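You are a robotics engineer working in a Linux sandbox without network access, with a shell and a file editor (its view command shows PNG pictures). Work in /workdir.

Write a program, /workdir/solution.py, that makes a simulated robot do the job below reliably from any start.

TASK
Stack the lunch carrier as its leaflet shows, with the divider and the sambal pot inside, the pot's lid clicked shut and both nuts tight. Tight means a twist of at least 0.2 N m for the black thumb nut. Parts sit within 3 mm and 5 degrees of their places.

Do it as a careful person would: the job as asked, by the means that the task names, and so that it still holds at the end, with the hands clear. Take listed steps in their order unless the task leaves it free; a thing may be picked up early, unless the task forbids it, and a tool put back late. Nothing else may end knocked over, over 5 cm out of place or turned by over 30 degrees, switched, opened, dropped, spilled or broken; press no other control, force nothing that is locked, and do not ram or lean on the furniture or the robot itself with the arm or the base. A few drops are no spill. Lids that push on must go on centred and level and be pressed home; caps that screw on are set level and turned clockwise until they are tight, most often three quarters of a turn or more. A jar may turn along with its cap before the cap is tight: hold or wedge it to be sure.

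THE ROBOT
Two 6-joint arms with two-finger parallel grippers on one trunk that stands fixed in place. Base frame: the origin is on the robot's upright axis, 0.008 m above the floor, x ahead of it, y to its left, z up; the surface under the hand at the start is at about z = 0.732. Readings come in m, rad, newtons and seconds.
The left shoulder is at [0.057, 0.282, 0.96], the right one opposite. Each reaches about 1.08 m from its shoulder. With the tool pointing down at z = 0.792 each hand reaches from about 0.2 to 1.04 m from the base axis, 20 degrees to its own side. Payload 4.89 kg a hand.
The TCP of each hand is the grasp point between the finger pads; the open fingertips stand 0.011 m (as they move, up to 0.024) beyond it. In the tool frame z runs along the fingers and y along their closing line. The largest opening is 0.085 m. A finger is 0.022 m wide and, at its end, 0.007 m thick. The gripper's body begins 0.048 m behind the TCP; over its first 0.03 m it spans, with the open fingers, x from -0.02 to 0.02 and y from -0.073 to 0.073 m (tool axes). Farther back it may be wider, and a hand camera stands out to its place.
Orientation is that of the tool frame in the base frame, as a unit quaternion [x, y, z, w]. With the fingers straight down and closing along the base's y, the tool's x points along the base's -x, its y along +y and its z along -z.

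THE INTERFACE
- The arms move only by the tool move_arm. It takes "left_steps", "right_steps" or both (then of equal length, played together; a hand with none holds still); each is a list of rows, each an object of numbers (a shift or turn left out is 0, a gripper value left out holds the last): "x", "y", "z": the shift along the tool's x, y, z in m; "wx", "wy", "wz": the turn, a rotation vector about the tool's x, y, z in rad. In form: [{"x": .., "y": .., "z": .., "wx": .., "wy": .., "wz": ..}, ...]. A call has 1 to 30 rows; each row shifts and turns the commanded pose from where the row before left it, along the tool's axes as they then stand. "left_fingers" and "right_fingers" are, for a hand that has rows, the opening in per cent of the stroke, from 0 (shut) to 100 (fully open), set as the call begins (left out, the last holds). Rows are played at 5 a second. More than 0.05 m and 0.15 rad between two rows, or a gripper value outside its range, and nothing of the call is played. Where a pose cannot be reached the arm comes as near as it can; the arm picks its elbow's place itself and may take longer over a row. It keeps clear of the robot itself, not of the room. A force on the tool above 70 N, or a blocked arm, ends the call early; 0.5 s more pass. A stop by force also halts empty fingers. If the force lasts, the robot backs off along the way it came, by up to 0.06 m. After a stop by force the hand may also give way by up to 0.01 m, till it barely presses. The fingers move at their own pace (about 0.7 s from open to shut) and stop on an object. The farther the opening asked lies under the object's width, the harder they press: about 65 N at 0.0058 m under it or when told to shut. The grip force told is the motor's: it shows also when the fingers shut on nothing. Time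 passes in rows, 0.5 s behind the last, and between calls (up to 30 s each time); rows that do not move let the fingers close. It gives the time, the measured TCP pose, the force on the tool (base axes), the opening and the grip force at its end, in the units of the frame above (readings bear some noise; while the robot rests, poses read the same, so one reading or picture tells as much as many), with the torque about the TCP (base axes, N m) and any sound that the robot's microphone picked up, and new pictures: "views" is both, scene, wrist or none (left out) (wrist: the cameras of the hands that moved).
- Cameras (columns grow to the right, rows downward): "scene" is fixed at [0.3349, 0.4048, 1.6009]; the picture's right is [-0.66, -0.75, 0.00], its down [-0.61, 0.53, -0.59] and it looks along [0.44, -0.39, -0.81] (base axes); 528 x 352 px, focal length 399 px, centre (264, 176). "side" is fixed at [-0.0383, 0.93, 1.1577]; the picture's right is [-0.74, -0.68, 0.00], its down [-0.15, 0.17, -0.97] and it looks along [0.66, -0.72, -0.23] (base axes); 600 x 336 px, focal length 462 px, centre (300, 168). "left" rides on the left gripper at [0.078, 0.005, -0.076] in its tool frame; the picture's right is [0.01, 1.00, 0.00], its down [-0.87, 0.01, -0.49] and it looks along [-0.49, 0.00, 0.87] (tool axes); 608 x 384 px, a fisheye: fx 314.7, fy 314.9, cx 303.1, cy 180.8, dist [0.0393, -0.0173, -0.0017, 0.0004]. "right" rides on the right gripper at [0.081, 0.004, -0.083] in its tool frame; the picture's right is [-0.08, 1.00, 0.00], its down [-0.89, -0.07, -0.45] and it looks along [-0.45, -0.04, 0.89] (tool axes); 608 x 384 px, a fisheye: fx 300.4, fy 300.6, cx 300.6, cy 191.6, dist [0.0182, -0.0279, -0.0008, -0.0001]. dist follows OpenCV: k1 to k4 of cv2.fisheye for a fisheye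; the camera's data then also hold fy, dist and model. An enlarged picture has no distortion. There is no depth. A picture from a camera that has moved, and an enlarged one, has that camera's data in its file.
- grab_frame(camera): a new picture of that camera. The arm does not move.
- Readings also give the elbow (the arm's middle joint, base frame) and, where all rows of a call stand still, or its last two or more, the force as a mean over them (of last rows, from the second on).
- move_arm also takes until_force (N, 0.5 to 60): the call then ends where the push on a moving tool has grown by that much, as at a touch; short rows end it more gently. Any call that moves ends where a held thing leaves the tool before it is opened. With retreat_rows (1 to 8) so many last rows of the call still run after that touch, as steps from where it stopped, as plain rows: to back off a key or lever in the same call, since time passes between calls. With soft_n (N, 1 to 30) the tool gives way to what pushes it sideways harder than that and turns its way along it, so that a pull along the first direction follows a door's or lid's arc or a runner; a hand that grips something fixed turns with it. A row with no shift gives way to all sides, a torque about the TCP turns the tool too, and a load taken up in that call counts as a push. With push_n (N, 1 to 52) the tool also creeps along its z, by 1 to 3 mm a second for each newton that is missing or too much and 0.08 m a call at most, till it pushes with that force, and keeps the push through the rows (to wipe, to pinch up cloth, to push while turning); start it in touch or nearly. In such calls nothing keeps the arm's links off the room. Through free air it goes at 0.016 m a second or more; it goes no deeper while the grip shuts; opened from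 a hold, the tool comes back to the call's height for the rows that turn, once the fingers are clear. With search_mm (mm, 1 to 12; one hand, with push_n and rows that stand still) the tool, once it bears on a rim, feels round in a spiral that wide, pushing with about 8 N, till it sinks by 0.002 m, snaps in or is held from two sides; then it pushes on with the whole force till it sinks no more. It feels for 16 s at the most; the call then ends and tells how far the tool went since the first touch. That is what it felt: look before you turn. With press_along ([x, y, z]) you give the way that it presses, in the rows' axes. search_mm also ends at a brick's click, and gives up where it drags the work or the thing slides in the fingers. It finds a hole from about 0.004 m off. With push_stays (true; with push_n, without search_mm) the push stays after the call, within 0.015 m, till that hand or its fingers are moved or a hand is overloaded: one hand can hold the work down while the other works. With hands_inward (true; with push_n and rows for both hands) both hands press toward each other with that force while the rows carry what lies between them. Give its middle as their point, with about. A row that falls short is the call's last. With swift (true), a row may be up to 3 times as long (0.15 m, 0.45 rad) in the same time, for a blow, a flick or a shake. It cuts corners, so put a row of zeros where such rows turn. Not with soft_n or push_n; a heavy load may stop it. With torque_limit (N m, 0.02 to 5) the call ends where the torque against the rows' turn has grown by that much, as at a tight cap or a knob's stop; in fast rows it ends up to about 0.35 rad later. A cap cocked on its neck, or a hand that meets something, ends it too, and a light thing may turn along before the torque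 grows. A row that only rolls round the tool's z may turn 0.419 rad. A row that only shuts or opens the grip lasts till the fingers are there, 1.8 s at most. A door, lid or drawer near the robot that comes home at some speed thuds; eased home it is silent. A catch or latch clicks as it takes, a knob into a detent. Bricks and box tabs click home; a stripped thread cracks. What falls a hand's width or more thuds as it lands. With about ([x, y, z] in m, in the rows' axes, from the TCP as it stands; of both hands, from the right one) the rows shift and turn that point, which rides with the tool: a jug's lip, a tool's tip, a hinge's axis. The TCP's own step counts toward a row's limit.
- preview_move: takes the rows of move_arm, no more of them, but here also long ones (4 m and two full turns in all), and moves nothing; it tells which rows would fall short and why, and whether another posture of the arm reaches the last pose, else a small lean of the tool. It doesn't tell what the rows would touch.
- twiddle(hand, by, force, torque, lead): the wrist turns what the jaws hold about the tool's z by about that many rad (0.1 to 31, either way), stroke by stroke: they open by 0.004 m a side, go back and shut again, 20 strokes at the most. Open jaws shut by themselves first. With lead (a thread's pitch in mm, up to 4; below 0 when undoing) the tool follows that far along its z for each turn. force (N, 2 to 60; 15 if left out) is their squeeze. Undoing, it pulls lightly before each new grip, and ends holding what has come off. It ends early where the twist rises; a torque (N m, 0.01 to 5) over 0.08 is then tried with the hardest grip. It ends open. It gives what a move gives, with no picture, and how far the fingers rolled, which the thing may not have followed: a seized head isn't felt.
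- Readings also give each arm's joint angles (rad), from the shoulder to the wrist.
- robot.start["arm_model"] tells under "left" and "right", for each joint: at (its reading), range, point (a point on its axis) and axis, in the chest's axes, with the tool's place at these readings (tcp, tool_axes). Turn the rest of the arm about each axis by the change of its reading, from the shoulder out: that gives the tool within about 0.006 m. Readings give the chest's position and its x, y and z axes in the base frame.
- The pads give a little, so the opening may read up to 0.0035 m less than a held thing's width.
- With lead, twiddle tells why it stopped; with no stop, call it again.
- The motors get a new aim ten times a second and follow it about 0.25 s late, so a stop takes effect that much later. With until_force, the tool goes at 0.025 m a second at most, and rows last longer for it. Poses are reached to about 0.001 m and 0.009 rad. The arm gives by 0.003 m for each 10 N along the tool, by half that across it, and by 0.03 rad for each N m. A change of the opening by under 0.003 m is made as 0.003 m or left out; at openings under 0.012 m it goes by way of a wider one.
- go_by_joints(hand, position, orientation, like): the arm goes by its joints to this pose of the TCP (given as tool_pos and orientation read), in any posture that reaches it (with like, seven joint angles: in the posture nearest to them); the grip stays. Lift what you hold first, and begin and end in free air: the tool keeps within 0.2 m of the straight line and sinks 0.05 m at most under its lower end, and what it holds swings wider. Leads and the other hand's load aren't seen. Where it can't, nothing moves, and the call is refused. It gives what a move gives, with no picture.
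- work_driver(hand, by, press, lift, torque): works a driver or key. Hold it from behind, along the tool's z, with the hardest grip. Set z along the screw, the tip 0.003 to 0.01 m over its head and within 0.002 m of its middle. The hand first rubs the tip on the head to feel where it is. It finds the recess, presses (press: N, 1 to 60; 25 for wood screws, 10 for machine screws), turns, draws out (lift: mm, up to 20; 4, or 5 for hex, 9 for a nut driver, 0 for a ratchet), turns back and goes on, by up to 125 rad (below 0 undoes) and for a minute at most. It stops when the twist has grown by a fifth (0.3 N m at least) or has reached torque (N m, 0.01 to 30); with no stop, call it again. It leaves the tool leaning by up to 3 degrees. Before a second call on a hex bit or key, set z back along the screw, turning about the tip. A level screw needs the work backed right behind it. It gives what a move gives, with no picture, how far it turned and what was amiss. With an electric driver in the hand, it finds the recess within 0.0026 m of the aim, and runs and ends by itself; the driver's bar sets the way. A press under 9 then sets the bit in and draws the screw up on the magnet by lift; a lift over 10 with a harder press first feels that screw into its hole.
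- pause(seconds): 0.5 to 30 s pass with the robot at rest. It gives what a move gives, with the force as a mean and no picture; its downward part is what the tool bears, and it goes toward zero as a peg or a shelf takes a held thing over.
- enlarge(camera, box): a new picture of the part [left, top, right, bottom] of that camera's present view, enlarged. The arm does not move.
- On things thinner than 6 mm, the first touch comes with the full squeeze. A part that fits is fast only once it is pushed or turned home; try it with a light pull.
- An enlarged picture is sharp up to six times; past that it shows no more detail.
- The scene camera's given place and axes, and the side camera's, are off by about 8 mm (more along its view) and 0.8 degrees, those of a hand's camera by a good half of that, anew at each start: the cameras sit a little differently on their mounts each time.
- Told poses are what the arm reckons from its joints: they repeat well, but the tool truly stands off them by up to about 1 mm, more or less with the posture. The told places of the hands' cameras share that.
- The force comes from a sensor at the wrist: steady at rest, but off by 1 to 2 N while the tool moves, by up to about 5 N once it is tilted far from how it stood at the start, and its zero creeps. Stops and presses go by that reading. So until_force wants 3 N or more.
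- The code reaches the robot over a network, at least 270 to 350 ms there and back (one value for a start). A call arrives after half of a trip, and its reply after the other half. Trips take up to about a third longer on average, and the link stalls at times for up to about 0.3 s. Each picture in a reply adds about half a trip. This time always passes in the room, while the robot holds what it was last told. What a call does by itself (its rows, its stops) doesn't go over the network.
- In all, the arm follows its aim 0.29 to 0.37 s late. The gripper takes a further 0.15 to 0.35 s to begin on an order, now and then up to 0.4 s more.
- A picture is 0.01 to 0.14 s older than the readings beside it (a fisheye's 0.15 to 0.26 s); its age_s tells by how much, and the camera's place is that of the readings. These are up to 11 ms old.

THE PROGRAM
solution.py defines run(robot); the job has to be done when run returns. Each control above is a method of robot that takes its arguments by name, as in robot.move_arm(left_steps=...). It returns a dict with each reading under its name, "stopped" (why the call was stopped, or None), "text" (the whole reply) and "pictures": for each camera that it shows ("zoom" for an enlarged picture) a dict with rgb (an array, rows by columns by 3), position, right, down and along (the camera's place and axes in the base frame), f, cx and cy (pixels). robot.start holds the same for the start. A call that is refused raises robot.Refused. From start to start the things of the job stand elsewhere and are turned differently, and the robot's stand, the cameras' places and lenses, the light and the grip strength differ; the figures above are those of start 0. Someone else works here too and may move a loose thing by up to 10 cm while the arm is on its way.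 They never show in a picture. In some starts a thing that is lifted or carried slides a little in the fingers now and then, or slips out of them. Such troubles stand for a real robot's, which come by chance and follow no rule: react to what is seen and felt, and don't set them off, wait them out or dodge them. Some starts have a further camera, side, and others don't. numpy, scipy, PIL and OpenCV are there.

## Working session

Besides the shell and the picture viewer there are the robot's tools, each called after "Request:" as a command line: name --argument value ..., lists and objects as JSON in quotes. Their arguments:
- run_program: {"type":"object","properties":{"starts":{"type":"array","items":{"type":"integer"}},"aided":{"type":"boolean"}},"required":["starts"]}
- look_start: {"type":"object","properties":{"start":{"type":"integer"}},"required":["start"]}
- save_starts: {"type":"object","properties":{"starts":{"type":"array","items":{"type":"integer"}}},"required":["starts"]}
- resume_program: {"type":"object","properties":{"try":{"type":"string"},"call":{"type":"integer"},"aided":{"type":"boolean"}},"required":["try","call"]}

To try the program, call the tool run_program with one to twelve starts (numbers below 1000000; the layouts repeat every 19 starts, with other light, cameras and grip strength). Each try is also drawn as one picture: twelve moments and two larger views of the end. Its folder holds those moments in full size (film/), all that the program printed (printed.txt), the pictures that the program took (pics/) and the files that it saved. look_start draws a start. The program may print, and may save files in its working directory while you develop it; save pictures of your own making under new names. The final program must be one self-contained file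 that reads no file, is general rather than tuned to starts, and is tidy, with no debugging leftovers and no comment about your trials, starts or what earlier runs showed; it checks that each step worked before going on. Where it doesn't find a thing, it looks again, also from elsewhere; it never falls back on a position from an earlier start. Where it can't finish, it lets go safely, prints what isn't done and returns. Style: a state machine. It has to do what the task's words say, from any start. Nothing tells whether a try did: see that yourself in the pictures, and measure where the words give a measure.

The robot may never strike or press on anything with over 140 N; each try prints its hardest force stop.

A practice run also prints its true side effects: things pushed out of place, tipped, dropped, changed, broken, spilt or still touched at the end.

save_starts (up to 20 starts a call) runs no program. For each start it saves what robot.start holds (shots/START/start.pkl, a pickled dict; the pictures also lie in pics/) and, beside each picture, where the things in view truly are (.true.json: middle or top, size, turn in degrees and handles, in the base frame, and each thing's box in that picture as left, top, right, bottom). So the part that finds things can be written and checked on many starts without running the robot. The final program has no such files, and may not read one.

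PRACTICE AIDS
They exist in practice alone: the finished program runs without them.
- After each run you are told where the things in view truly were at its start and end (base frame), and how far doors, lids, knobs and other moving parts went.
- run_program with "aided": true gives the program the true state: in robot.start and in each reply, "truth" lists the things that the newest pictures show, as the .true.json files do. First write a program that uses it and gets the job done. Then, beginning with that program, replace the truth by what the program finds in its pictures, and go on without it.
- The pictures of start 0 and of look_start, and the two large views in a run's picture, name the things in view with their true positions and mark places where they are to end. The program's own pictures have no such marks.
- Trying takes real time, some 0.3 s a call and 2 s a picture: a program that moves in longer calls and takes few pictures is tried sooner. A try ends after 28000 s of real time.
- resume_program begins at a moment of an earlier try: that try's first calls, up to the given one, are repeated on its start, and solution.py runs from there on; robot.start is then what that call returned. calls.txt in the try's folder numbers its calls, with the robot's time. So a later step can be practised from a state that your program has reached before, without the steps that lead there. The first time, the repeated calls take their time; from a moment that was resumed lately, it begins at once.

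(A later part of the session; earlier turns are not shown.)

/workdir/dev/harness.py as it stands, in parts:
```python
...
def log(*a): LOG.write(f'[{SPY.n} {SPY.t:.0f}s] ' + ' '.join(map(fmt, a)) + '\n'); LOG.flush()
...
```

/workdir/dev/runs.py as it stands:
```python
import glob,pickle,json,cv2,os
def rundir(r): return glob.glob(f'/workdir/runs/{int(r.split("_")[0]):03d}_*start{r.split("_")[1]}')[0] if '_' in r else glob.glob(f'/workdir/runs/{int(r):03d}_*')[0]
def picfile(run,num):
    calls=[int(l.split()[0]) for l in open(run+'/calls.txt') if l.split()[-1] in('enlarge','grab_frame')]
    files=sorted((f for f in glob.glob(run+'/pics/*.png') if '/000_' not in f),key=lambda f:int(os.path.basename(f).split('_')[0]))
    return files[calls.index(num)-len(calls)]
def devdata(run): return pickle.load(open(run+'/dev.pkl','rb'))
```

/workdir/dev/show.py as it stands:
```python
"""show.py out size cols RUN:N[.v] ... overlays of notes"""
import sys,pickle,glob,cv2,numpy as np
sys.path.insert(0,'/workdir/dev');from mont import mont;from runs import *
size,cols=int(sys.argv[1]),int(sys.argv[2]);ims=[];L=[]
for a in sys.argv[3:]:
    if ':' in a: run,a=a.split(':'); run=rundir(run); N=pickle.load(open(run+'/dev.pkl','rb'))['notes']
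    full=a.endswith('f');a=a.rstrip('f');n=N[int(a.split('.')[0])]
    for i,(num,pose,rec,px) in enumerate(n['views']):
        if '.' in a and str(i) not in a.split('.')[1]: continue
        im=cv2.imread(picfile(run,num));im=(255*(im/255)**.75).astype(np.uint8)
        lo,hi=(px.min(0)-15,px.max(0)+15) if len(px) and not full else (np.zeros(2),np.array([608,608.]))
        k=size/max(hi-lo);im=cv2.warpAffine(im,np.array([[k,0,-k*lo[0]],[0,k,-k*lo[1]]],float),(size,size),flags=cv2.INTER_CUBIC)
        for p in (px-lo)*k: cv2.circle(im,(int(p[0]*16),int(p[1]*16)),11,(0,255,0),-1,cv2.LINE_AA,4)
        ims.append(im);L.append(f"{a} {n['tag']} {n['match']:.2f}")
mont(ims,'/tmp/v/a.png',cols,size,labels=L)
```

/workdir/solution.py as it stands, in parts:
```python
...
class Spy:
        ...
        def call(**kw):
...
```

Request:
run_program --starts '[0,1,3,8,11,18]' --aided true

```text
start 0: the program ran to its end; ended at 1313 s after 626 calls; force stops 0; side effects: none; picture: runs/014_start0/film.png
truly, at the start (base frame, m): green tin middle [0.782, 0.053, 0.82], turned -163.0 degrees; blue divider middle [0.999, -0.291, 0.762], turned 117.0 degrees; yellow tin middle [0.63, 0.248, 0.77], turned -141.0 degrees; sambal pot middle [0.684, -0.034, 0.747], turned -163.0 degrees; red tin middle [0.842, 0.27, 0.77], turned -117.0 degrees; green lid middle [0.959, -0.171, 0.754], turned -59.0 degrees; carrying handle middle [0.862, -0.191, 0.768], turned 123.0 degrees; orange lid middle [0.812, -0.226, 0.747], turned 141.0 degrees; black thumb nut middle [0.86, -0.267, 0.749], turned -28.0 degrees; black thumb nut middle [0.73, -0.378, 0.739], turned 11.0 degrees; tin board middle [0.777, 0.281, 0.737], turned -93.0 degrees; lid board middle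 [0.916, -0.217, 0.743], turned -69.0 degrees; checked tea towel middle [0.735, 0.608, 0.754], its own corners [[0.698, 0.675, 0.733], [0.813, 0.686, 0.733], [0.746, 0.548, 0.733], [0.605, 0.562, 0.733]], 21% lying open
truly, at the end (base frame, m): green tin middle [0.785, 0.04, 0.82], turned -173.0 degrees; blue divider middle [0.785, 0.04, 0.756], turned 7.0 degrees; yellow tin middle [0.786, 0.04, 0.808], turned -173.0 degrees; sambal pot middle [0.786, 0.04, 0.803], turned 133.0 degrees; red tin middle [0.785, 0.04, 0.858], turned -173.0 degrees; green lid middle [0.785, 0.04, 0.897], turned -174.0 degrees; carrying handle middle [0.782, 0.039, 0.92], turned -173.0 degrees; orange lid middle [0.786, 0.04, 0.817], turned 98.0 degrees; black thumb nut middle [0.86, -0.267, 0.749], turned -28.0 degrees; black thumb nut middle [0.713, 0.032, 0.899], turned -134.0 degrees; checked tea towel middle [0.735, 0.608, 0.754], its own corners [[0.698, 0.675, 0.733], [0.813, 0.686, 0.733], [0.746, 0.548, 0.733], [0.605, 0.562, 0.733]], 21% lying open
inspect: the right arm was stopped in row 16 (right hand): the held thing left the tool; the commanded pose is now the measured one
pick: the orange lid has been moved
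align: the red tin has slid in the fingers
insert: the handle was stopped 4 mm over its seat
insert: the thumb nut was stopped 16 mm over its seat
check: the carrier isn't where it was
find_carrier: the carrier wasn't found
find_carrier: the carrier wasn't found
find_carrier: the carrier wasn't found
find_carrier: the carrier wasn't found
not done: thumb nut, thumb nut

start 1: the program ran to its end; ended at 320 s after 160 calls; force stops 0; side effects: none; picture: runs/014_start1/film.png
truly, at the start (base frame, m): green tin middle [0.626, 0.101, 0.836], turned -99.0 degrees; blue divider middle [0.77, -0.272, 0.778], turned 100.0 degrees; yellow tin middle [0.498, 0.371, 0.785], turned -137.0 degrees; sambal pot middle [0.479, -0.011, 0.762], turned -71.0 degrees; red tin middle [0.679, 0.423, 0.785], turned -80.0 degrees; green lid middle [0.743, -0.104, 0.769], turned -50.0 degrees; carrying handle middle [0.613, -0.126, 0.784], turned -75.0 degrees; orange lid middle [0.638, -0.283, 0.763], turned 79.0 degrees; black thumb nut middle [0.463, -0.266, 0.754], turned 102.0 degrees; black thumb nut middle [0.462, -0.21, 0.754], turned 103.0 degrees; tin board middle [0.603, 0.386, 0.752], turned -79.0 degrees; lid board middle [0.669, -0.167, 0.759], turned -75.0 degrees
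truly, at the end (base frame, m): green tin middle [0.625, 0.102, 0.836], turned -100.0 degrees; blue divider middle [0.767, -0.271, 0.778], turned 103.0 degrees; yellow tin middle [0.498, 0.371, 0.785], turned -137.0 degrees; sambal pot middle [0.479, -0.011, 0.762], turned -71.0 degrees; red tin middle [0.679, 0.423, 0.785], turned -80.0 degrees; green lid middle [0.743, -0.104, 0.769], turned -50.0 degrees; carrying handle middle [0.613, -0.126, 0.784], turned -75.0 degrees; orange lid middle [0.638, -0.283, 0.763], turned 79.0 degrees; black thumb nut middle [0.463, -0.266, 0.754], turned 102.0 degrees; black thumb nut middle [0.462, -0.21, 0.754], turned 103.0 degrees; tin board middle [0.603, 0.386, 0.752], turned -79.0 degrees; checked tea towel middle [0.604, 0.671, 0.77], its own corners [[0.576, 0.742, 0.748], [0.691, 0.737, 0.748], [0.606, 0.61, 0.748], [0.468, 0.644, 0.748]], 21% lying open; lid board middle [0.669, -0.167, 0.759], turned -75.0 degrees
insert: the divider was stopped 34 mm over its seat
insert: the divider was stopped 33 mm over its seat
insert: the divider was stopped 32 mm over its seat
insert: the divider was stopped 32 mm over its seat
insert: the divider was stopped 32 mm over its seat
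insert: the divider was stopped 48 mm over its seat
not done: divider, yellow tin, sambal pot, orange lid, red tin, green lid, handle, thumb nut, thumb nut

start 3: the program ran to its end; ended at 1103 s after 535 calls; force stops 0; side effects: none; picture: runs/014_start3/film.png
truly, at the start (base frame, m): green tin middle [0.695, 0.03, 0.827], turned -61.0 degrees; blue divider middle [0.771, -0.344, 0.766], turned 98.0 degrees; yellow tin middle [0.671, 0.296, 0.773], turned -136.0 degrees; sambal pot middle [0.503, -0.09, 0.75], turned -52.0 degrees; red tin middle [0.507, 0.231, 0.773], turned 83.0 degrees; green lid middle [0.761, -0.237, 0.758], turned -127.0 degrees; carrying handle middle [0.632, -0.205, 0.773], turned 87.0 degrees; orange lid middle [0.563, -0.207, 0.751], turned 69.0 degrees; black thumb nut middle [0.518, -0.327, 0.742], turned -86.0 degrees; black thumb nut middle [0.587, -0.263, 0.752], turned 94.0 degrees; tin board middle [0.583, 0.273, 0.739], turned -70.0 degrees; lid board middle [0.687, -0.242, 0.747], turned -82.0 degrees; checked tea towel middle [0.619, 0.585, 0.757], its own corners [[0.59, 0.656, 0.736], [0.706, 0.651, 0.736], [0.621, 0.524, 0.736], [0.483, 0.557, 0.736]], 21% lying open; lunch carrier leaflet middle [0.917, 0.054, 0.867], turned -85.0 degrees
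truly, at the end (base frame, m): green tin middle [0.72, 0.012, 0.827], turned -53.0 degrees; blue divider middle [0.721, 0.012, 0.76], turned 127.0 degrees; yellow tin middle [0.721, 0.013, 0.814], turned 128.0 degrees; sambal pot middle [0.721, 0.012, 0.808], turned -43.0 degrees; red tin middle [0.722, 0.012, 0.866], turned -53.0 degrees; green lid middle [0.721, 0.011, 0.902], turned -53.0 degrees; carrying handle middle [0.72, 0.011, 0.926], turned -53.0 degrees; orange lid middle [0.721, 0.012, 0.823], turned 88.0 degrees; black thumb nut middle [0.518, -0.327, 0.742], turned -86.0 degrees; black thumb nut middle [0.766, -0.048, 0.911], turned -146.0 degrees; checked tea towel middle [0.619, 0.585, 0.757], its own corners [[0.59, 0.656, 0.736], [0.706, 0.651, 0.736], [0.621, 0.524, 0.736], [0.483, 0.557, 0.736]], 21% lying open; tin board middle [0.583, 0.273, 0.739], turned -70.0 degrees; lid board middle [0.687, -0.242, 0.747], turned -82.0 degrees
check: the carrier isn't where it was
find_carrier: the carrier wasn't found
find_carrier: the carrier wasn't found
find_carrier: the carrier wasn't found
find_carrier: the carrier wasn't found
find_carrier: the carrier wasn't found
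not done: thumb nut, thumb nut

start 8: the program ran to its end; ended at 1126 s after 552 calls; force stops 0; side effects: none; picture: runs/014_start8/film.png
truly, at the start (base frame, m): green tin middle [0.727, 0.029, 0.832], turned 25.0 degrees; blue divider middle [0.813, -0.262, 0.775], turned 95.0 degrees; yellow tin middle [0.706, 0.33, 0.783], turned 172.0 degrees; sambal pot middle [0.578, 0.06, 0.759], turned 151.0 degrees; red tin middle [0.509, 0.284, 0.783], turned 134.0 degrees; green lid middle [0.805, -0.166, 0.766], turned 13.0 degrees; carrying handle middle [0.669, -0.167, 0.781], turned 102.0 degrees; orange lid middle [0.621, -0.237, 0.76], turned 49.0 degrees; black thumb nut middle [0.68, -0.273, 0.761], turned -13.0 degrees; black thumb nut middle [0.599, -0.29, 0.752], turned -6.0 degrees; lid board middle [0.739, -0.199, 0.756], turned -74.0 degrees; tin board middle [0.628, 0.297, 0.75], turned -82.0 degrees
truly, at the end (base frame, m): green tin middle [0.732, -0.018, 0.832], turned -14.0 degrees; blue divider middle [0.732, -0.016, 0.769], turned -14.0 degrees; yellow tin middle [0.732, -0.017, 0.82], turned 166.0 degrees; sambal pot middle [0.731, -0.017, 0.814], turned 117.0 degrees; red tin middle [0.733, -0.017, 0.869], turned 166.0 degrees; green lid middle [0.731, -0.018, 0.911], turned -14.0 degrees; carrying handle middle [0.729, -0.017, 0.933], turned 166.0 degrees; orange lid middle [0.731, -0.017, 0.828], turned -15.0 degrees; black thumb nut middle [0.663, 0.0, 0.909], turned 27.0 degrees; black thumb nut middle [0.599, -0.29, 0.752], turned -6.0 degrees; checked tea towel middle [0.63, 0.603, 0.767], its own corners [[0.597, 0.672, 0.746], [0.713, 0.674, 0.746], [0.636, 0.542, 0.746], [0.496, 0.567, 0.746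]], 21% lying open; tin board middle [0.628, 0.297, 0.75], turned -82.0 degrees; lid board middle [0.741, -0.213, 0.756], turned -75.0 degrees
check: the carrier isn't where it was
find_carrier: the carrier wasn't found
find_carrier: the carrier wasn't found
find_carrier: the carrier wasn't found
find_carrier: the carrier wasn't found
find_carrier: the carrier wasn't found
not done: thumb nut, thumb nut

start 11: the program ran to its end; ended at 1432 s after 719 calls; force stops 0; side effects: none; picture: runs/014_start11/film.png
truly, at the start (base frame, m): green tin middle [0.83, -0.03, 0.842], turned -51.0 degrees; blue divider middle [0.974, -0.34, 0.779], turned 112.0 degrees; yellow tin middle [0.81, 0.316, 0.786], turned 159.0 degrees; sambal pot middle [0.679, -0.007, 0.763], turned 21.0 degrees; red tin middle [0.621, 0.188, 0.786], turned -153.0 degrees; green lid middle [0.946, -0.236, 0.77], turned -21.0 degrees; carrying handle middle [0.832, -0.255, 0.786], turned 112.0 degrees; orange lid middle [0.772, -0.272, 0.763], turned 20.0 degrees; black thumb nut middle [0.856, -0.375, 0.765], turned 52.0 degrees; black thumb nut middle [0.714, -0.347, 0.754], turned 157.0 degrees; tin board middle [0.741, 0.227, 0.751], turned -73.0 degrees; lid board middle [0.879, -0.273, 0.759], turned -75.0 degrees; checked tea towel middle [0.672, 0.524, 0.769], its own corners [[0.632, 0.589, 0.747], [0.746, 0.605, 0.747], [0.686, 0.464, 0.747], [0.544, 0.472, 0.747]], 21% lying open
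truly, at the end (base frame, m): green tin middle [0.835, -0.031, 0.842], turned -57.0 degrees; blue divider middle [0.837, -0.03, 0.773], turned 123.0 degrees; yellow tin middle [0.836, -0.031, 0.829], turned 124.0 degrees; sambal pot middle [0.837, -0.032, 0.823], turned 15.0 degrees; red tin middle [0.836, -0.031, 0.883], turned 123.0 degrees; green lid middle [0.836, -0.031, 0.922], turned -56.0 degrees; carrying handle middle [0.836, -0.031, 0.947], turned 124.0 degrees; orange lid middle [0.837, -0.032, 0.838], turned -8.0 degrees; black thumb nut middle [0.856, -0.375, 0.765], turned 52.0 degrees; black thumb nut middle [0.878, -0.096, 0.928], turned -107.0 degrees; checked tea towel middle [0.672, 0.524, 0.769], its own corners [[0.632, 0.589, 0.747], [0.746, 0.605, 0.747], [0.686, 0.464, 0.747], [0.544, 0.472, 0.747]], 21% lying open
insert: the thumb nut was stopped 16 mm over its seat
check: the carrier isn't where it was
find_carrier: the carrier wasn't found
find_carrier: the carrier wasn't found
find_carrier: the carrier wasn't found
find_carrier: the carrier wasn't found
not done: thumb nut, thumb nut

start 18: the program ran to its end; ended at 536 s after 283 calls; force stops 0; side effects: none; picture: runs/014_start18/film.png
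truly, at the start (base frame, m): green tin middle [0.813, 0.059, 0.837], turned -163.0 degrees; blue divider middle [0.922, -0.31, 0.773], turned 105.0 degrees; yellow tin middle [0.776, 0.327, 0.781], turned 154.0 degrees; sambal pot middle [0.604, 0.066, 0.756], turned -15.0 degrees; red tin middle [0.569, 0.29, 0.781], turned 62.0 degrees; green lid middle [0.907, -0.178, 0.764], turned 64.0 degrees; carrying handle middle [0.703, -0.167, 0.78], turned -169.0 degrees; orange lid middle [0.71, -0.257, 0.756], turned -44.0 degrees; black thumb nut middle [0.646, -0.348, 0.747], turned -35.0 degrees; black thumb nut middle [0.792, -0.357, 0.758], turned -143.0 degrees; tin board middle [0.706, 0.279, 0.745], turned -72.0 degrees; lid board middle [0.834, -0.236, 0.752], turned -73.0 degrees
truly, at the end (base frame, m): green tin middle [0.815, 0.06, 0.837], turned -164.0 degrees; blue divider middle [0.816, 0.058, 0.766], turned -164.0 degrees; yellow tin middle [0.815, 0.06, 0.823], turned -165.0 degrees; sambal pot middle [0.816, 0.06, 0.817], turned -28.0 degrees; red tin middle [0.569, 0.29, 0.781], turned 62.0 degrees; green lid middle [0.907, -0.178, 0.764], turned 64.0 degrees; carrying handle middle [0.703, -0.167, 0.78], turned -169.0 degrees; orange lid middle [0.816, 0.059, 0.834], turned -49.0 degrees; black thumb nut middle [0.646, -0.348, 0.747], turned -35.0 degrees; black thumb nut middle [0.792, -0.357, 0.758], turned -143.0 degrees; checked tea towel middle [0.687, 0.579, 0.762], its own corners [[0.652, 0.647, 0.74], [0.767, 0.653, 0.74], [0.695, 0.519, 0.74], [0.554, 0.539, 0.74]], 21% lying open; tin board middle [0.706, 0.279, 0.745], turned -72.0 degrees
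press: the pot's lid didn't click
press: the pot's lid didn't click
press: the pot's lid didn't click
press: the pot's lid didn't click
press: the pot's lid didn't click
press: the pot's lid didn't click
not done: orange lid, red tin, green lid, handle, thumb nut, thumb nut
```

```bash
cd /workdir
for s in 0 3 8 11; do echo == $s; grep -E "stroke|inserted| tq " runs/014_start$s/log.txt | tail -12 | sed -E "s/ +/ /g; s/,//g" | cut -c1-150 | awk 'NR<3||NR%2==0'; W=330 dev/lg 14 $s 'SCREW' 'TIGHTEN' | tail -3; done
```

```text
== 0
[351 663s] inserted True 7.28
[359 673s] stroke right 18 0.92 0.00
[513 1101s] tq [-0.1 0. 0.07] [-0.1 0.8 -0.2] [([0.785 0.04 0.82] -173.0 0) ([0.86 -0.267 0.749] -28.0 0) ([0.713 0.031 0.899] -125.0 0)]
[515 1104s] tq [-0.1 0.05 0.04] [0.2 0.7 0.2] [([0.785 0.04 0.82] -173.0 0) ([0.86 -0.267 0.749] -28.0 0) ([0.713 0.032 0.899] -128.0 0)]
[517 1107s] tq [-0.11 0.06 0.04] [0.3 0.8 0.1] [([0.785 0.04 0.82] -173.0 0) ([0.86 -0.267 0.749] -28.0 0) ([0.713 0.032 0.899] -130.0 0)]
[519 1110s] tq [-0.14 0. 0.04] [-0.1 1. -0.1] [([0.785 0.04 0.82] -173.0 0) ([0.86 -0.267 0.749] -28.0 0) ([0.713 0.032 0.899] -132.0 0)]
[521 1112s] tq [-0.13 0.08 0.04] [0.5 1. 0. ] [([0.785 0.04 0.82] -173.0 0) ([0.86 -0.267 0.749] -28.0 0) ([0.713 0.032 0.899] -134.0 0)]
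[507 1088s] . {right: 1 f: 0.0} [713.3 32.4 923.4] F[-0.5 1.0 0.1] T[-0.11 0.05 0.0] o26.7 g64.5 
[508 1093s] . {right: 17 torque_limit: 0.12} [713.4 31.5 923.2] F[0.3 -0.2 -0.3] T[-0.1 -0.01 -0.12] o26.7 g64.6 {stopped: stopped in row 11 (right hand): the torque grew by the amount asked; the commanded pose is now the measured one stopped in row 11 (right hand): the torque grew by the amount asked; the commanded pose is now 
[508 1093s] ===== TIGHTEN thumb nut cpu 84
== 3
[284 545s] inserted True 6.30
[292 556s] stroke right 17 -0.43 0.00
[398 844s] tq [0.06 0. 0.01] [ 0.2 -0.4 0.3] [([0.718 0.017 0.827] -58.0 0) ([0.518 -0.327 0.742] -86.0 0) ([0.758 -0.047 0.911] -131.0 0)]
[400 847s] tq [0.11 0.02 0.02] [ 0.3 -0.6 0.3] [([0.718 0.017 0.827] -58.0 0) ([0.518 -0.327 0.742] -86.0 0) ([0.758 -0.047 0.911] -131.0 0)]
[402 850s] tq [0.14 0.03 0. ] [ 0.4 -0.8 0.4] [([0.718 0.017 0.827] -58.0 0) ([0.518 -0.327 0.742] -86.0 0) ([0.758 -0.047 0.911] -131.0 0)]
[404 853s] tq [0.11 0.01 0.01] [ 0.2 -0.7 0.6] [([0.718 0.017 0.827] -58.0 0) ([0.518 -0.327 0.742] -86.0 0) ([0.758 -0.047 0.911] -131.0 0)]
[406 855s] tq [0.09 0.04 0.02] [ 0.4 -0.6 0.2] [([0.718 0.017 0.827] -58.0 0) ([0.518 -0.327 0.742] -86.0 0) ([0.758 -0.047 0.911] -131.0 0)]
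[392 833s] . {right: 1 f: 0.0} [732.1 -33.5 933.3] F[-1.6 -1.3 2.3] T[0.19 0.09 -0.04] o20.0 g87.2 
[393 835s] . {right: 16 torque_limit: 0.12} [732.2 -31.9 934.4] F[-1.8 0.6 1.0] T[0.13 0.09 0.04] o0.0 g68.7 {stopped: stopped in row 1 (right hand): the held thing left the tool; the commanded pose is now the measured one stopped in row 1 (right hand): the held thing left the tool; the commanded pose is now the measured one}
[393 835s] ===== TIGHTEN thumb nut cpu 64
== 8
[281 519s] inserted True 5.28
[289 530s] stroke right 18 1.07 0.00
[415 876s] tq [-0.1 -0.03 0.16] [ 0.4 2. -0.5] [([0.732 -0.016 0.832] -12.0 0) ([0.663 -0.001 0.909] 28.0 0) ([0.599 -0.29 0.752] -6.0 0)]
[417 879s] tq [-0.05 -0.03 0.15] [ 0.2 1.5 -0.9] [([0.731 -0.017 0.832] -13.0 0) ([0.662 0.0 0.909] 27.0 0) ([0.599 -0.29 0.752] -6.0 0)]
[419 881s] tq [-0.04 0.01 0.11] [ 0. 1. -0.9] [([0.732 -0.017 0.832] -14.0 0) ([0.663 0.0 0.909] 27.0 0) ([0.599 -0.29 0.752] -6.0 0)]
[421 884s] tq [-0.03 0.03 0.07] [-1.1 2.2 -0.6] [([0.732 -0.017 0.832] -14.0 0) ([0.663 0.0 0.909] 27.0 0) ([0.599 -0.29 0.752] -6.0 0)]
[423 887s] tq [-0.06 0. -0.01] [ 0. 0.5 -0.9] [([0.732 -0.018 0.832] -14.0 0) ([0.663 0.0 0.909] 27.0 0) ([0.599 -0.29 0.752] -6.0 0)]
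[409 866s] . {right: 1 f: 0.0} [663. -0.6 933.6] F[-0.3 0.7 -0.1] T[-0.11 -0.03 -0.02] o26.4 g50.3 
[410 868s] . {right: 17 torque_limit: 0.12} [662.1 -0.2 933.7] F[-0.4 -0.1 0.7] T[-0.05 -0.02 -0.05] o26.4 g50.9 {stopped: stopped in row 7 (right hand): the torque grew by the amount asked; the commanded pose is now the measured one stopped in row 7 (right hand): the torque grew by the amount asked; the commanded pose is now th
[410 868s] ===== TIGHTEN thumb nut cpu 65
== 11
[300 576s] inserted True 6.08
[308 586s] stroke right 9 1.75 0.35
[606 1221s] tq [-0.28 -0.39 0.02] [0. 1.3 2.4] [([0.829 -0.038 0.842] -50.0 0) ([0.856 -0.375 0.765] 52.0 0) ([0.88 -0.098 0.928] -100.0 0)]
[608 1224s] tq [-0.22 -0.42 0.02] [0.2 0.9 2.5] [([0.83 -0.036 0.843] -52.0 1) ([0.856 -0.375 0.765] 52.0 0) ([0.88 -0.098 0.928] -102.0 1)]
[610 1226s] tq [-0.27 -0.54 -0.03] [1. 0.7 1.2] [([0.832 -0.034 0.843] -54.0 1) ([0.856 -0.375 0.765] 52.0 0) ([0.879 -0.098 0.928] -104.0 1)]
[612 1229s] tq [-0.26 -0.52 -0.06] [0.7 0.9 0.1] [([0.833 -0.032 0.844] -56.0 2) ([0.856 -0.375 0.765] 52.0 0) ([0.879 -0.097 0.928] -107.0 2)]
[614 1232s] tq [-0.29 -0.59 -0.05] [ 0.9 1.1 -0.3] [([0.835 -0.03 0.844] -58.0 2) ([0.856 -0.375 0.765] 52.0 0) ([0.879 -0.097 0.928] -109.0 2)]
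[600 1210s] . {right: 1 f: 0.0} [881.1 -96.4 952.8] F[0.5 1.0 0.3] T[-0.14 0.13 0.0] o28.8 g61.5 
[601 1212s] . {right: 8 torque_limit: 0.12} [879.2 -97.8 952.6] F[1.7 1.1 0.2] T[-0.15 0.1 -0.1] o28.8 g61.9 {stopped: stopped in row 6 (right hand): the torque grew by the amount asked; the commanded pose is now the measured one stopped in row 6 (right hand): the torque grew by the amount asked; the commanded pose is now the me
[601 1212s] ===== TIGHTEN thumb nut cpu 69
```

```bash
cd /workdir && . dev/env && cat > dev/tr.py <<'E'
"""tr.py RUN_START from to step names... : truth per call"""
import sys,re
from runs import *
r=rundir(sys.argv[1]);d=devdata(r)['truth'];L={}
for l in open(r+'/log.txt'):
    m=re.match(r'\[(\d+) .*\. move_arm .*?\} (.* g[\d.]+)',l)
    if m: L[int(m[1])]=re.sub(r' +',' ',m[2].replace(',',''))
for k in range(*map(int,sys.argv[2:5])):
    print(k,*[f"{[round(c*1e3) for c in t['centre']]} {t.get('yaw'):.0f} t{t.get('tilt')}".replace(',','') for n in sys.argv[5:] for t in d.get(k,[]) if n in t['name'] and (n!='nut' or t['centre'][2]>.8)],'|',L.get(k,''))
E
python dev/tr.py 14_3 296 312 1 'green tin' nut; python dev/tr.py 14_3 312 392 8 'green tin' nut;  python dev/tr.py 14_8 294 414 16 'green tin' nut;  python dev/tr.py 14_8 401 417 1 'green tin' nut
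```

```text
296 [696 30 827] -60 t0 [733 -35 915] 75 t0 | [733.3 -35.4 932.5] F[1.3 -2.5 0.8] T[0.01 0.05 -0.01] o27.6 g86.8
297 [696 31 827] -60 t0 [733 -34 915] 7 t0 | [733.3 -35. 932.4] F[0.9 -2.5 0.5] T[0.07 -0.02 0.02] o27.6 g86.9
298 [696 31 827] -60 t0 [733 -35 915] 7 t0 | [733.3 -35.1 932.3] F[-0.1 -0.5 0.4] T[0.07 -0.04 0.0] o33.5 g0.1
299 [696 31 827] -60 t0 [733 -35 915] 7 t0 | [733.2 -35. 932.5] F[0.2 -0.4 -0.2] T[0.07 0.01 0.01] o33.5 g0.1
300 [696 31 827] -60 t0 [733 -35 915] 7 t0 | [733.2 -34.8 932.7] F[0.6 -0.1 0.4] T[0.12 0.02 0.0] o27.2 g87.3
301 [696 31 827] -60 t0 [733 -35 915] -62 t0 | [733.3 -34.8 932.5] F[0.2 -0.3 0.5] T[0.07 0.02 0.03] o27.2 g87.3
302 [696 31 827] -60 t0 [733 -35 915] -62 t0 | [733.3 -34.8 932.5] F[0.2 -0.5 0.2] T[0.09 0.02 0.01] o33.5 g0.2
303 [696 31 827] -60 t0 [733 -35 915] -62 t0 | [733.2 -34.6 932.6] F[0.2 -0.4 0.3] T[0.07 0.02 0.0] o33.2 g0.0
304 [696 31 827] -60 t0 [733 -35 915] -62 t0 | [733.1 -34.7 932.7] F[0.1 -1.2 0.7] T[0.1 0.02 -0.01] o27.6 g86.8
305 [696 30 827] -60 t0 [733 -35 915] -130 t0 | [733. -34.9 932.5] F[0.1 -0.5 0.3] T[0.09 -0.02 0.03] o27.6 g86.9
306 [696 30 827] -60 t0 [733 -35 915] -130 t0 | [733. -34.9 932.6] F[0.0 -0.4 0.2] T[0.09 -0.02 0.01] o34.0 g0.0
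307 [696 30 827] -60 t0 [733 -35 915] -130 t0 | [733. -35. 932.7] F[0.2 -0.8 0.5] T[0.12 0.0 -0.01] o34.0 g0.1
308 [696 30 827] -60 t0 [733 -35 915] -131 t0 | [732.9 -35. 932.8] F[0.2 -0.6 0.9] T[0.07 0.0 0.02] o26.8 g87.0
309 [696 30 827] -60 t0 [733 -35 915] 160 t0 | [733.1 -34.9 932.7] F[0.6 -0.5 0.1] T[0.08 0.05 0.03] o26.8 g87.1
310 [696 30 827] -60 t0 [733 -35 915] 160 t0 | [733.1 -34.9 932.7] F[0.4 -0.5 -0.1] T[0.08 0.03 0.0] o34.0 g0.1
311 [696 30 827] -60 t0 [733 -35 915] 160 t0 | [733. -34.8 932.7] F[0.3 -0.6 0.3] T[0.11 0.03 -0.01] o34.0 g0.4
312 [696 30 827] -60 t0 [733 -35 915] 160 t0 | [732.9 -35. 932.8] F[0.1 -1.3 0.5] T[0.1 0.04 0.0] o28.1 g86.8
320 [696 30 827] -60 t0 [733 -35 914] 20 t0 | [733.4 -35.4 932.5] F[0.7 -1.0 0.3] T[0.09 0.02 -0.01] o28.1 g86.5
328 [697 30 827] -61 t0 [734 -36 914] -117 t0 | [733.1 -35.4 932.8] F[0.2 -2.6 0.6] T[0.02 -0.04 0.02] o28.1 g86.7
336 [697 30 827] -61 t0 [734 -36 913] 108 t0 | [733.4 -35.6 933.1] F[0.6 -0.9 0.5] T[0.09 0.02 -0.02] o28.1 g86.3
344 [697 30 827] -61 t0 [734 -36 913] -26 t0 | [732.9 -35.8 932.8] F[0.9 -0.5 0.6] T[0.06 0.09 -0.01] o28.1 g86.4
352 [697 30 827] -61 t0 [734 -36 913] -162 t0 | [733.3 -35.5 932.4] F[1.1 -2.9 0.3] T[0.1 -0.04 0.0] o28.1 g86.9
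360 [697 30 827] -61 t0 [734 -36 912] 64 t0 | [732.8 -35.6 932.7] F[0.5 -2.6 0.8] T[0.05 -0.02 0.01] o28.1 g86.4
368 [698 30 827] -60 t0 [735 -35 912] -71 t0 | [732.9 -34.6 932.7] F[1.5 -2.7 0.4] T[0.07 0.01 0.02] o28.1 g86.4
376 [698 30 827] -60 t0 [736 -36 912] 151 t0 | [733. -34.8 932.1] F[0.6 -3.2 1.3] T[0.06 0.03 0.03] o28.1 g87.0
384 [700 28 827] -60 t0 [737 -37 911] 12 t0 | [732. -34. 931.9] F[0.7 -3.0 1.5] T[0.02 0.04 0.03] o27.6 g86.5
294 [726 30 832] 25 t0 [662 -1 915] -62 t0 | [662.7 -1.1 933.1] F[0.2 -0.3 -0.3] T[-0.01 0.0 -0.01] o26.4 g50.8
310 [727 30 832] 25 t0 [662 -1 914] 1 t0 | [662.8 -0.9 932.8] F[0.1 -0.3 0.0] T[0.01 -0.03 -0.03] o25.5 g51.0
326 [727 30 832] 25 t0 [663 0 913] 58 t0 | [663.1 -0.2 933. ] F[0.0 -0.3 -0.3] T[0.03 -0.01 -0.03] o24.9 g51.3
342 [727 29 832] 25 t0 [662 -1 912] 126 t0 | [662.6 -0.4 932.8] F[0.2 0.2 -0.4] T[-0.03 0.02 -0.03] o26.4 g50.7
358 [727 29 832] 25 t0 [662 0 912] -167 t0 | [662.6 -0.6 932.5] F[0.1 0.3 -0.2] T[-0.07 0.01 -0.03] o24.9 g50.3
374 [727 29 832] 25 t0 [662 0 911] -101 t0 | [662.7 -0.2 932.8] F[0.5 0.3 -2.2] T[-0.06 0.01 -0.04] o26.4 g50.5
390 [728 29 832] 24 t0 [663 -1 910] -28 t0 | [662.5 -0.6 933.3] F[0.0 0.5 -0.7] T[-0.03 0.0 -0.03] o25.2 g51.2
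406 [731 18 832] 14 t0 [662 0 909] 55 t0 | [662.5 0. 933.6] F[0.1 1.2 2.0] T[-0.09 -0.03 0.09] o24.9 g50.8
401 [728 29 832] 24 t0 [663 -1 910] -171 t0 | [663.3 -0.7 933.6] F[-0.1 0.6 -0.8] T[-0.09 0.02 0.0] o26.4 g50.7
402 [727 27 832] 23 t0 [661 -1 909] 116 t0 | [661.7 -0.8 933.4] F[0.5 0.3 -0.5] T[-0.03 0.06 0.02] o26.4 g50.8
403 [727 27 832] 23 t0 [661 -1 909] 117 t0 | [661.7 -0.8 933.4] F[0.3 0.3 -0.5] T[-0.04 0.03 -0.04] o32.7 g0.1
404 [727 27 832] 23 t0 [661 -1 909] 117 t0 | [663.6 -1.1 933.7] F[-0.1 0.5 -0.8] T[-0.11 -0.04 -0.01] o32.7 g0.0
405 [728 26 832] 23 t0 [663 -2 909] 118 t0 | [663.4 -1.2 934. ] F[-1.3 0.8 -0.3] T[-0.09 0.03 -0.01] o26.1 g50.8
406 [731 18 832] 14 t0 [662 0 909] 55 t0 | [662.5 0. 933.6] F[0.1 1.2 2.0] T[-0.09 -0.03 0.09] o24.9 g50.8
407 [731 17 832] 14 t0 [662 0 909] 55 t0 | [662.7 -0.6 932.4] F[0.0 0.1 -0.6] T[-0.02 -0.03 -0.01] o32.4 g0.0
408 [731 17 832] 14 t0 [662 0 909] 55 t0 | [662.9 -0.5 933.5] F[-0.1 0.8 -0.6] T[-0.13 -0.04 -0.03] o32.4 g0.0
409 [732 17 832] 14 t0 [663 0 909] 55 t0 | [663. -0.6 933.6] F[-0.3 0.7 -0.1] T[-0.11 -0.03 -0.02] o26.4 g50.3
410 [732 -15 832] -12 t0 [662 0 909] 30 t0 | [662.1 -0.2 933.7] F[-0.4 -0.1 0.7] T[-0.05 -0.02 -0.05] o26.4 g50.9
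411 [732 -15 832] -12 t0 [662 0 909] 30 t0 | [662.1 -0.3 933.7] F[-0.2 0.8 -0.8] T[-0.12 -0.04 -0.03] o32.7 g0.1
412 [732 -15 832] -12 t0 [662 0 909] 30 t0 | [663.3 -0.8 933.1] F[-0.6 0.8 -0.5] T[-0.12 -0.09 -0.03] o32.7 g0.0
413 [732 -16 832] -12 t0 [663 -1 909] 30 t0 | [663.2 -0.8 933.3] F[-0.5 1.0 -0.4] T[-0.11 -0.04 -0.03] o26.4 g50.8
414 [732 -16 832] -12 t0 [663 -1 909] 29 t0 | [663.2 -0.8 933.3] F[-0.4 0.8 -0.5] T[-0.11 -0.06 0.01] o26.4 g50.9
415 [732 -16 832] -12 t0 [663 -1 909] 28 t0 | [663.3 -0.4 933.3] F[0.4 2.0 -0.5] T[-0.1 -0.03 0.16] o26.4 g50.5
416 [731 -17 832] -13 t0 [662 -1 909] 28 t0 | [662.7 -0.5 932.8] F[1.0 1.8 -0.6] T[-0.04 -0.05 0.14] o26.1 g50.9
```

```bash
cd /workdir && . dev/env
ls -l --time-style=full-iso runs/014_*/solution.py runs/014_*/film.png runs/013*/film.png | awk '{print $7,$9}' | cut -c1-8,19-; W=150 dev/lg 14 1 'PICK div' 'GIVE' 'N[0-9]|insert|until' | head -24; python dev/tr.py 14_1 58 68 1 'green tin' divider
```

```text
00:00:00 runs/013_start18/film.png
00:00:00 runs/014_start0/film.png
06:04:43 runs/014_start0/solution.py
00:00:00 runs/014_start1/film.png
06:04:19 runs/014_start1/solution.py
00:00:00 runs/014_start11/film.png
06:04:21 runs/014_start11/solution.py
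00:00:00 runs/014_start18/film.png
06:04:16 runs/014_start18/solution.py
00:00:00 runs/014_start3/film.png
06:04:40 runs/014_start3/solution.py
00:00:00 runs/014_start8/film.png
06:04:19 runs/014_start8/solution.py
[47 92s] N2 near m 0.86 [770.83 -271.7 758.26] yaw 100.08 tilt 0.00 cost=0.31 moved=[0.86 0.37 0.1]
[48 95s] . {right: 9 until_force: 4.0} [739.6 -277.9 808.] F[0.1 0.1 0.4] T[0.0 0.01 0.01] o18.1 g0.2 
[51 99s] N3 load m 0.96 [771.28 -271.65 803.06] yaw 100.11 tilt 0.04 d=[-0.62 -0.82 0.1 -0.79 -0. -0.35]
[55 112s] N4 inspect m 0.63 [582.93 -80.21 985.19] yaw 90.28 tilt 8.69 d=[0.01 1.35 -0.99 -2.97 -0.37 -0.41]
[56 112s] N5 load m 0.93 [584.87 -80.41 984.89] yaw 90.19 tilt 8.68 d=[-1.94 0.03 0.29 3.62 -0.01 1.5]
[60 118s] N6 stack m 0.78 [625.9 101.05 746.7] yaw 81.23 tilt 0.00 
[61 118s] N7 load m 0.88 [659.76 149.23 947.62] yaw 81.17 tilt 0.27 d=[-0.23 -0.25 0.04 -1.89 0. -1.04]
[64 124s] N8 load m 0.94 [624.89 100.27 811.73] yaw 80.22 tilt 0.38 d=[-0. -0.29 0. 6.97 -0. 15.83]
[64 124s] N9 host m 0.78 [625.96 101.04 746.87] yaw 81.23 tilt 0.00 moved=[0.07 -0. 0.17]
[64 124s] N10 host1 m 0.79 [626.06 101.06 746.87] yaw 81.24 tilt 0.00 moved=[0.1 0.01 0.]
[65 127s] before insert [-0.62 -0.21 0.12 -3.26 5.16 -1.52]
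[66 130s] . {right: 20 until_force: 4.0} [593.6 107.2 833.] F[0.6 0.2 1.6] T[0.01 -0.15 0.02] o3.0 g90.1 {stopped: "stopped in row 11 (right hand): s 
[66 130s] inserted True 33.62
[67 130s] N11 seated m 0.00 [626.62 101.56 782.39] yaw 81.06 tilt 0.48 
[72 146s] N12 inspect m 0.55 [582.86 -80.38 985.55] yaw 89.21 tilt 9.08 d=[0.07 2.37 -0.48 3.01 -1.4 -0.12]
[73 146s] N13 load m 0.98 [585.21 -80.47 985.18] yaw 88.96 tilt 9.08 d=[-2.35 -0.02 0.36 -0.73 -0.02 4.32]
[77 152s] N14 stack m 0.78 [625.72 101.27 746.73] yaw 80.98 tilt 0.00 
[78 152s] N15 load m 0.71 [659.33 147.9 947.68] yaw 80.31 tilt 0.35 d=[-0.36 -0.77 0.05 -2.82 -0.06 11.01]
[81 158s] N16 load m 0.90 [626. 101.63 811.75] yaw 80.67 tilt 0.15 d=[0.11 0.55 -0.01 3.99 0.12 -0.8]
[81 158s] N17 host m 0.79 [625.83 101.36 746.87] yaw 80.99 tilt 0.00 moved=[0.1 0.1 0.14]
[81 158s] N18 host1 m 0.80 [625.98 101.64 746.87] yaw 81.00 tilt 0.00 moved=[0.15 0.27 0.]
[82 160s] before insert [0.19 -0.27 0.19 1.27 7.36 3.65]
[83 163s] . {right: 20 until_force: 4.0} [593.3 107.1 832.8] F[0.1 -0.1 1.5] T[0.01 -0.11 0.01] o3.0 g90.0 {stopped: "stopped in row 11 (right hand): 
[83 163s] inserted True 32.93
58 [626 101 836] -99 t0 [669 29 981] 81 t0 | 
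59 [626 101 836] -99 t0 [658 150 968] 81 t0 | [627.3 154.7 998.6] F[0.3 -0.4 -0.1] T[0.07 0.03 0.0] o3.0 g89.5
60 [626 101 836] -99 t0 [658 149 968] 81 t0 | 
61 [626 101 836] -99 t0 [658 149 968] 81 t0 | 
62 [626 101 836] -99 t0 [624 102 961] 81 t0 | [593.4 106.7 991.7] F[0.1 -0.1 -0.2] T[0.03 0.02 0.0] o3.0 g90.0
63 [626 101 836] -99 t0 [623 102 832] 81 t0 | [592.6 106.8 862.7] F[0.1 0.1 0.2] T[0.0 0.02 0.0] o3.0 g89.6
64 [626 101 836] -99 t0 [623 102 832] 81 t0 | 
65 [626 101 836] -99 t0 [624 102 825] 82 t0 | [593.3 106.5 855.9] F[0.3 -0.3 0.5] T[0.06 0.04 0.03] o3.0 g89.6
66 [626 101 836] -99 t0 [625 103 803] 82 t0 | [593.6 107.2 833. ] F[0.6 0.2 1.6] T[0.01 -0.15 0.02] o3.0 g90.1
67 [626 101 836] -99 t0 [625 103 803] 82 t0 | 
```

```bash
cd /workdir && . dev/env && W=150 dev/lg 14 18 'INSERT orange' 'SETBACK' | grep -v "N[0-9]* stack"; for s in 0 3 8 11; do W=200 dev/lg 14 $s 'PRESS' 'CHECK' | grep -B1 -E "heard|check" | grep -v stack | cut -c1-130; done
```

```text
[155 294s] ===== INSERT orange lid cpu 30
[156 296s] . {right: 4} [809.9 60.3 865.2] F[-0.2 0.4 0.4] T[-0.03 -0.01 0.0] o46.0 g19.8 
[156 296s] before insert [-0.17 0.55 0.73 -0.59 -0.66 -0.]
[157 299s] . {right: 10 until_force: 4.0} [809.8 60.1 853.5] F[0.5 -0.2 1.8] T[0.05 0.08 0.01] o46.0 g19.2 {stopped: "stopped in row 8 (right hand): s
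[157 299s] inserted True 1.68
[158 299s] N44 seated m 0.00 [812.62 59.93 827.61] yaw -4.58 tilt 0.05 
[158 299s] ===== RELEASE orange lid cpu 30
[159 301s] . {right: 1 f: 64.34} [809.7 60.1 853.5] F[-0.1 0.0 1.0] T[0.02 0.01 0.01] o55.0 g0.1 
[160 302s] . {right: 3} [806.5 60.4 875.6] F[0.2 -0.1 0.6] T[0.03 0.05 0.0] o55.0 g0.0 
[160 302s] ===== PRESS orange lid cpu 30
[161 305s] . {right: 6} [764.7 54.1 1020.6] F[0.5 -0.2 0.4] T[0.05 0.06 -0.01] o55.0 g0.0 
[163 307s] . {right: 5} [823.9 -42.4 995.6] F[0.2 -0.7 0.3] T[0.12 0.04 0.0] o55.0 g0.0 
[164 307s] N46 check m 0.76 [812.92 60.6 826.09] yaw 15.73 tilt 0.77 d=[-0.23 1.31 1.06 6.43 -11.76 0.11]
[165 311s] . {right: 1 f: 0.0} [823.8 -42.3 995.9] F[0.2 -0.5 0.1] T[0.09 0.04 0.0] o0.0 g42.0 
[166 313s] . {right: 6} [812.3 61. 883.1] F[0.1 -1.0 0.8] T[0.18 0.01 0.0] o0.0 g42.0 
[167 316s] . {right: 13 until_force: 4.0} [812.2 60.9 864.5] F[0.1 -0.3 2.3] T[0.07 -0.02 0.0] o0.0 g41.8 {stopped: "stopped in row 13 (right hand): s
[168 318s] . {right: 3} [813. 61. 864.4] F[0.1 -1.1 3.6] T[0.13 0.12 0.01] o0.0 g42.5 
[169 319s] . {right: 3} [813.1 61.1 864.3] F[-0.3 -0.9 7.5] T[0.09 0.08 0.0] o0.0 g41.6 
[170 321s] . {right: 3} [813.3 61.2 864.3] F[-0.9 -1.5 10.8] T[0.1 0.1 0.0] o0.0 g41.8 
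[171 323s] . {right: 3} [813.5 61.1 864.2] F[-0.2 -0.3 12.4] T[0.07 0.07 0.0] o0.0 g41.3 
[172 324s] . {right: 3} [813.7 61. 864.1] F[-1.0 -0.7 16.4] T[0.1 0.07 0.0] o0.0 g42.3 
[173 326s] . {right: 3} [813.6 61.1 864.] F[0.4 -1.3 19.9] T[0.09 0.04 -0.01] o0.0 g41.4 
[174 327s] . {right: 3} [813.8 61.1 864.] F[-1.8 -1.3 23.3] T[0.1 0.1 0.0] o0.0 g41.8 
[175 329s] . {right: 3} [813.7 61.2 863.9] F[-0.4 -1.8 26.8] T[0.05 0.09 0.0] o0.0 g41.7 
[176 330s] . {right: 3} [813.8 61.3 863.8] F[-1.4 -2.7 31.7] T[0.08 0.11 0.0] o0.0 g42.1 
[177 332s] . {right: 3} [813.8 61.4 863.8] F[-1.6 -2.8 34.8] T[0.03 0.16 0.0] o0.0 g41.7 
[178 334s] . {right: 3} [813.9 61.4 863.7] F[-2.2 -3.4 38.4] T[0.05 0.17 0.0] o0.0 g41.8 
[179 335s] . {right: 3} [813.9 61.4 863.7] F[-3.0 -3.5 41.4] T[0.0 0.17 -0.01] o0.0 g42.4 
[180 341s] . {right: 22} [813.2 60.8 885.2] F[-0.1 -0.3 -0.1] T[0.06 -0.02 -0.02] o0.0 g41.7 
[180 341s] SETBACK the pots lid didnt click
[198 373s] N51 check m 0.88 [780.43 53.49 814.05] yaw 17.69 tilt 0.21 d=[-0.29 -0.06 1.85 0.08 -3.75 0.06]
--
[210 398s] . {right: 3} [781.3 54.2 846.6] F[-2.7 -1.7 31.9] T[-0.13 0.09 0.0] o0.0 g55.1 
[211 399s] . {right: 3} [781. 54. 845.8] F[-3.8 0.0 34.4] T[-0.09 0.1 0.02] o0.0 g54.8 {heard: snap}
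[163 311s] N46 check m 0.78 [695.13 30.57 818.22] yaw 119.16 tilt 0.49 d=[-0.38 -0.09 1.6 -5.26 6.76 -0.12]
--
[171 328s] . {right: 3} [695.9 30.9 853.8] F[-1.0 -1.3 19.1] T[0.09 0.1 0.02] o0.0 g76.8 
[172 329s] . {right: 3} [695.5 31. 852.9] F[-2.9 -2.1 21.3] T[0.05 0.13 0.02] o0.0 g77.3 {heard: snap}
[161 294s] N46 check m 0.77 [726.25 28.89 823.29] yaw 25.48 tilt 0.28 d=[-0.24 -0.79 1.77 -4.01 -2.85 0.12]
--
[168 309s] . {right: 3} [727.2 30.1 858.1] F[-0.2 -0.6 14.5] T[0.05 0.09 0.02] o0.0 g41.3 
[169 311s] . {right: 3} [727.2 29.9 857.2] F[-1.5 -1.4 17.0] T[0.03 0.12 0.02] o0.0 g40.9 {heard: snap}
[161 309s] N46 check m 0.77 [831.75 -30.06 833.57] yaw 129.29 tilt 0.61 d=[-1.42 -0.79 0.99 -8.33 6.76 -0.05]
--
[171 330s] . {right: 3} [832.7 -29. 869.5] F[-1.6 0.2 24.1] T[-0.03 0.14 -0.02] o0.0 g51.8 
[172 332s] . {right: 3} [832.2 -29. 868.5] F[-2.9 -0.6 25.6] T[0.02 0.19 -0.01] o0.0 g51.4 {heard: snap}
```

```bash
cd /workdir && . dev/env && python dev/show.py 520 3 14_1:8f 9.0f 11f 4f 9.1 9.2
```

```text
(no output)
```

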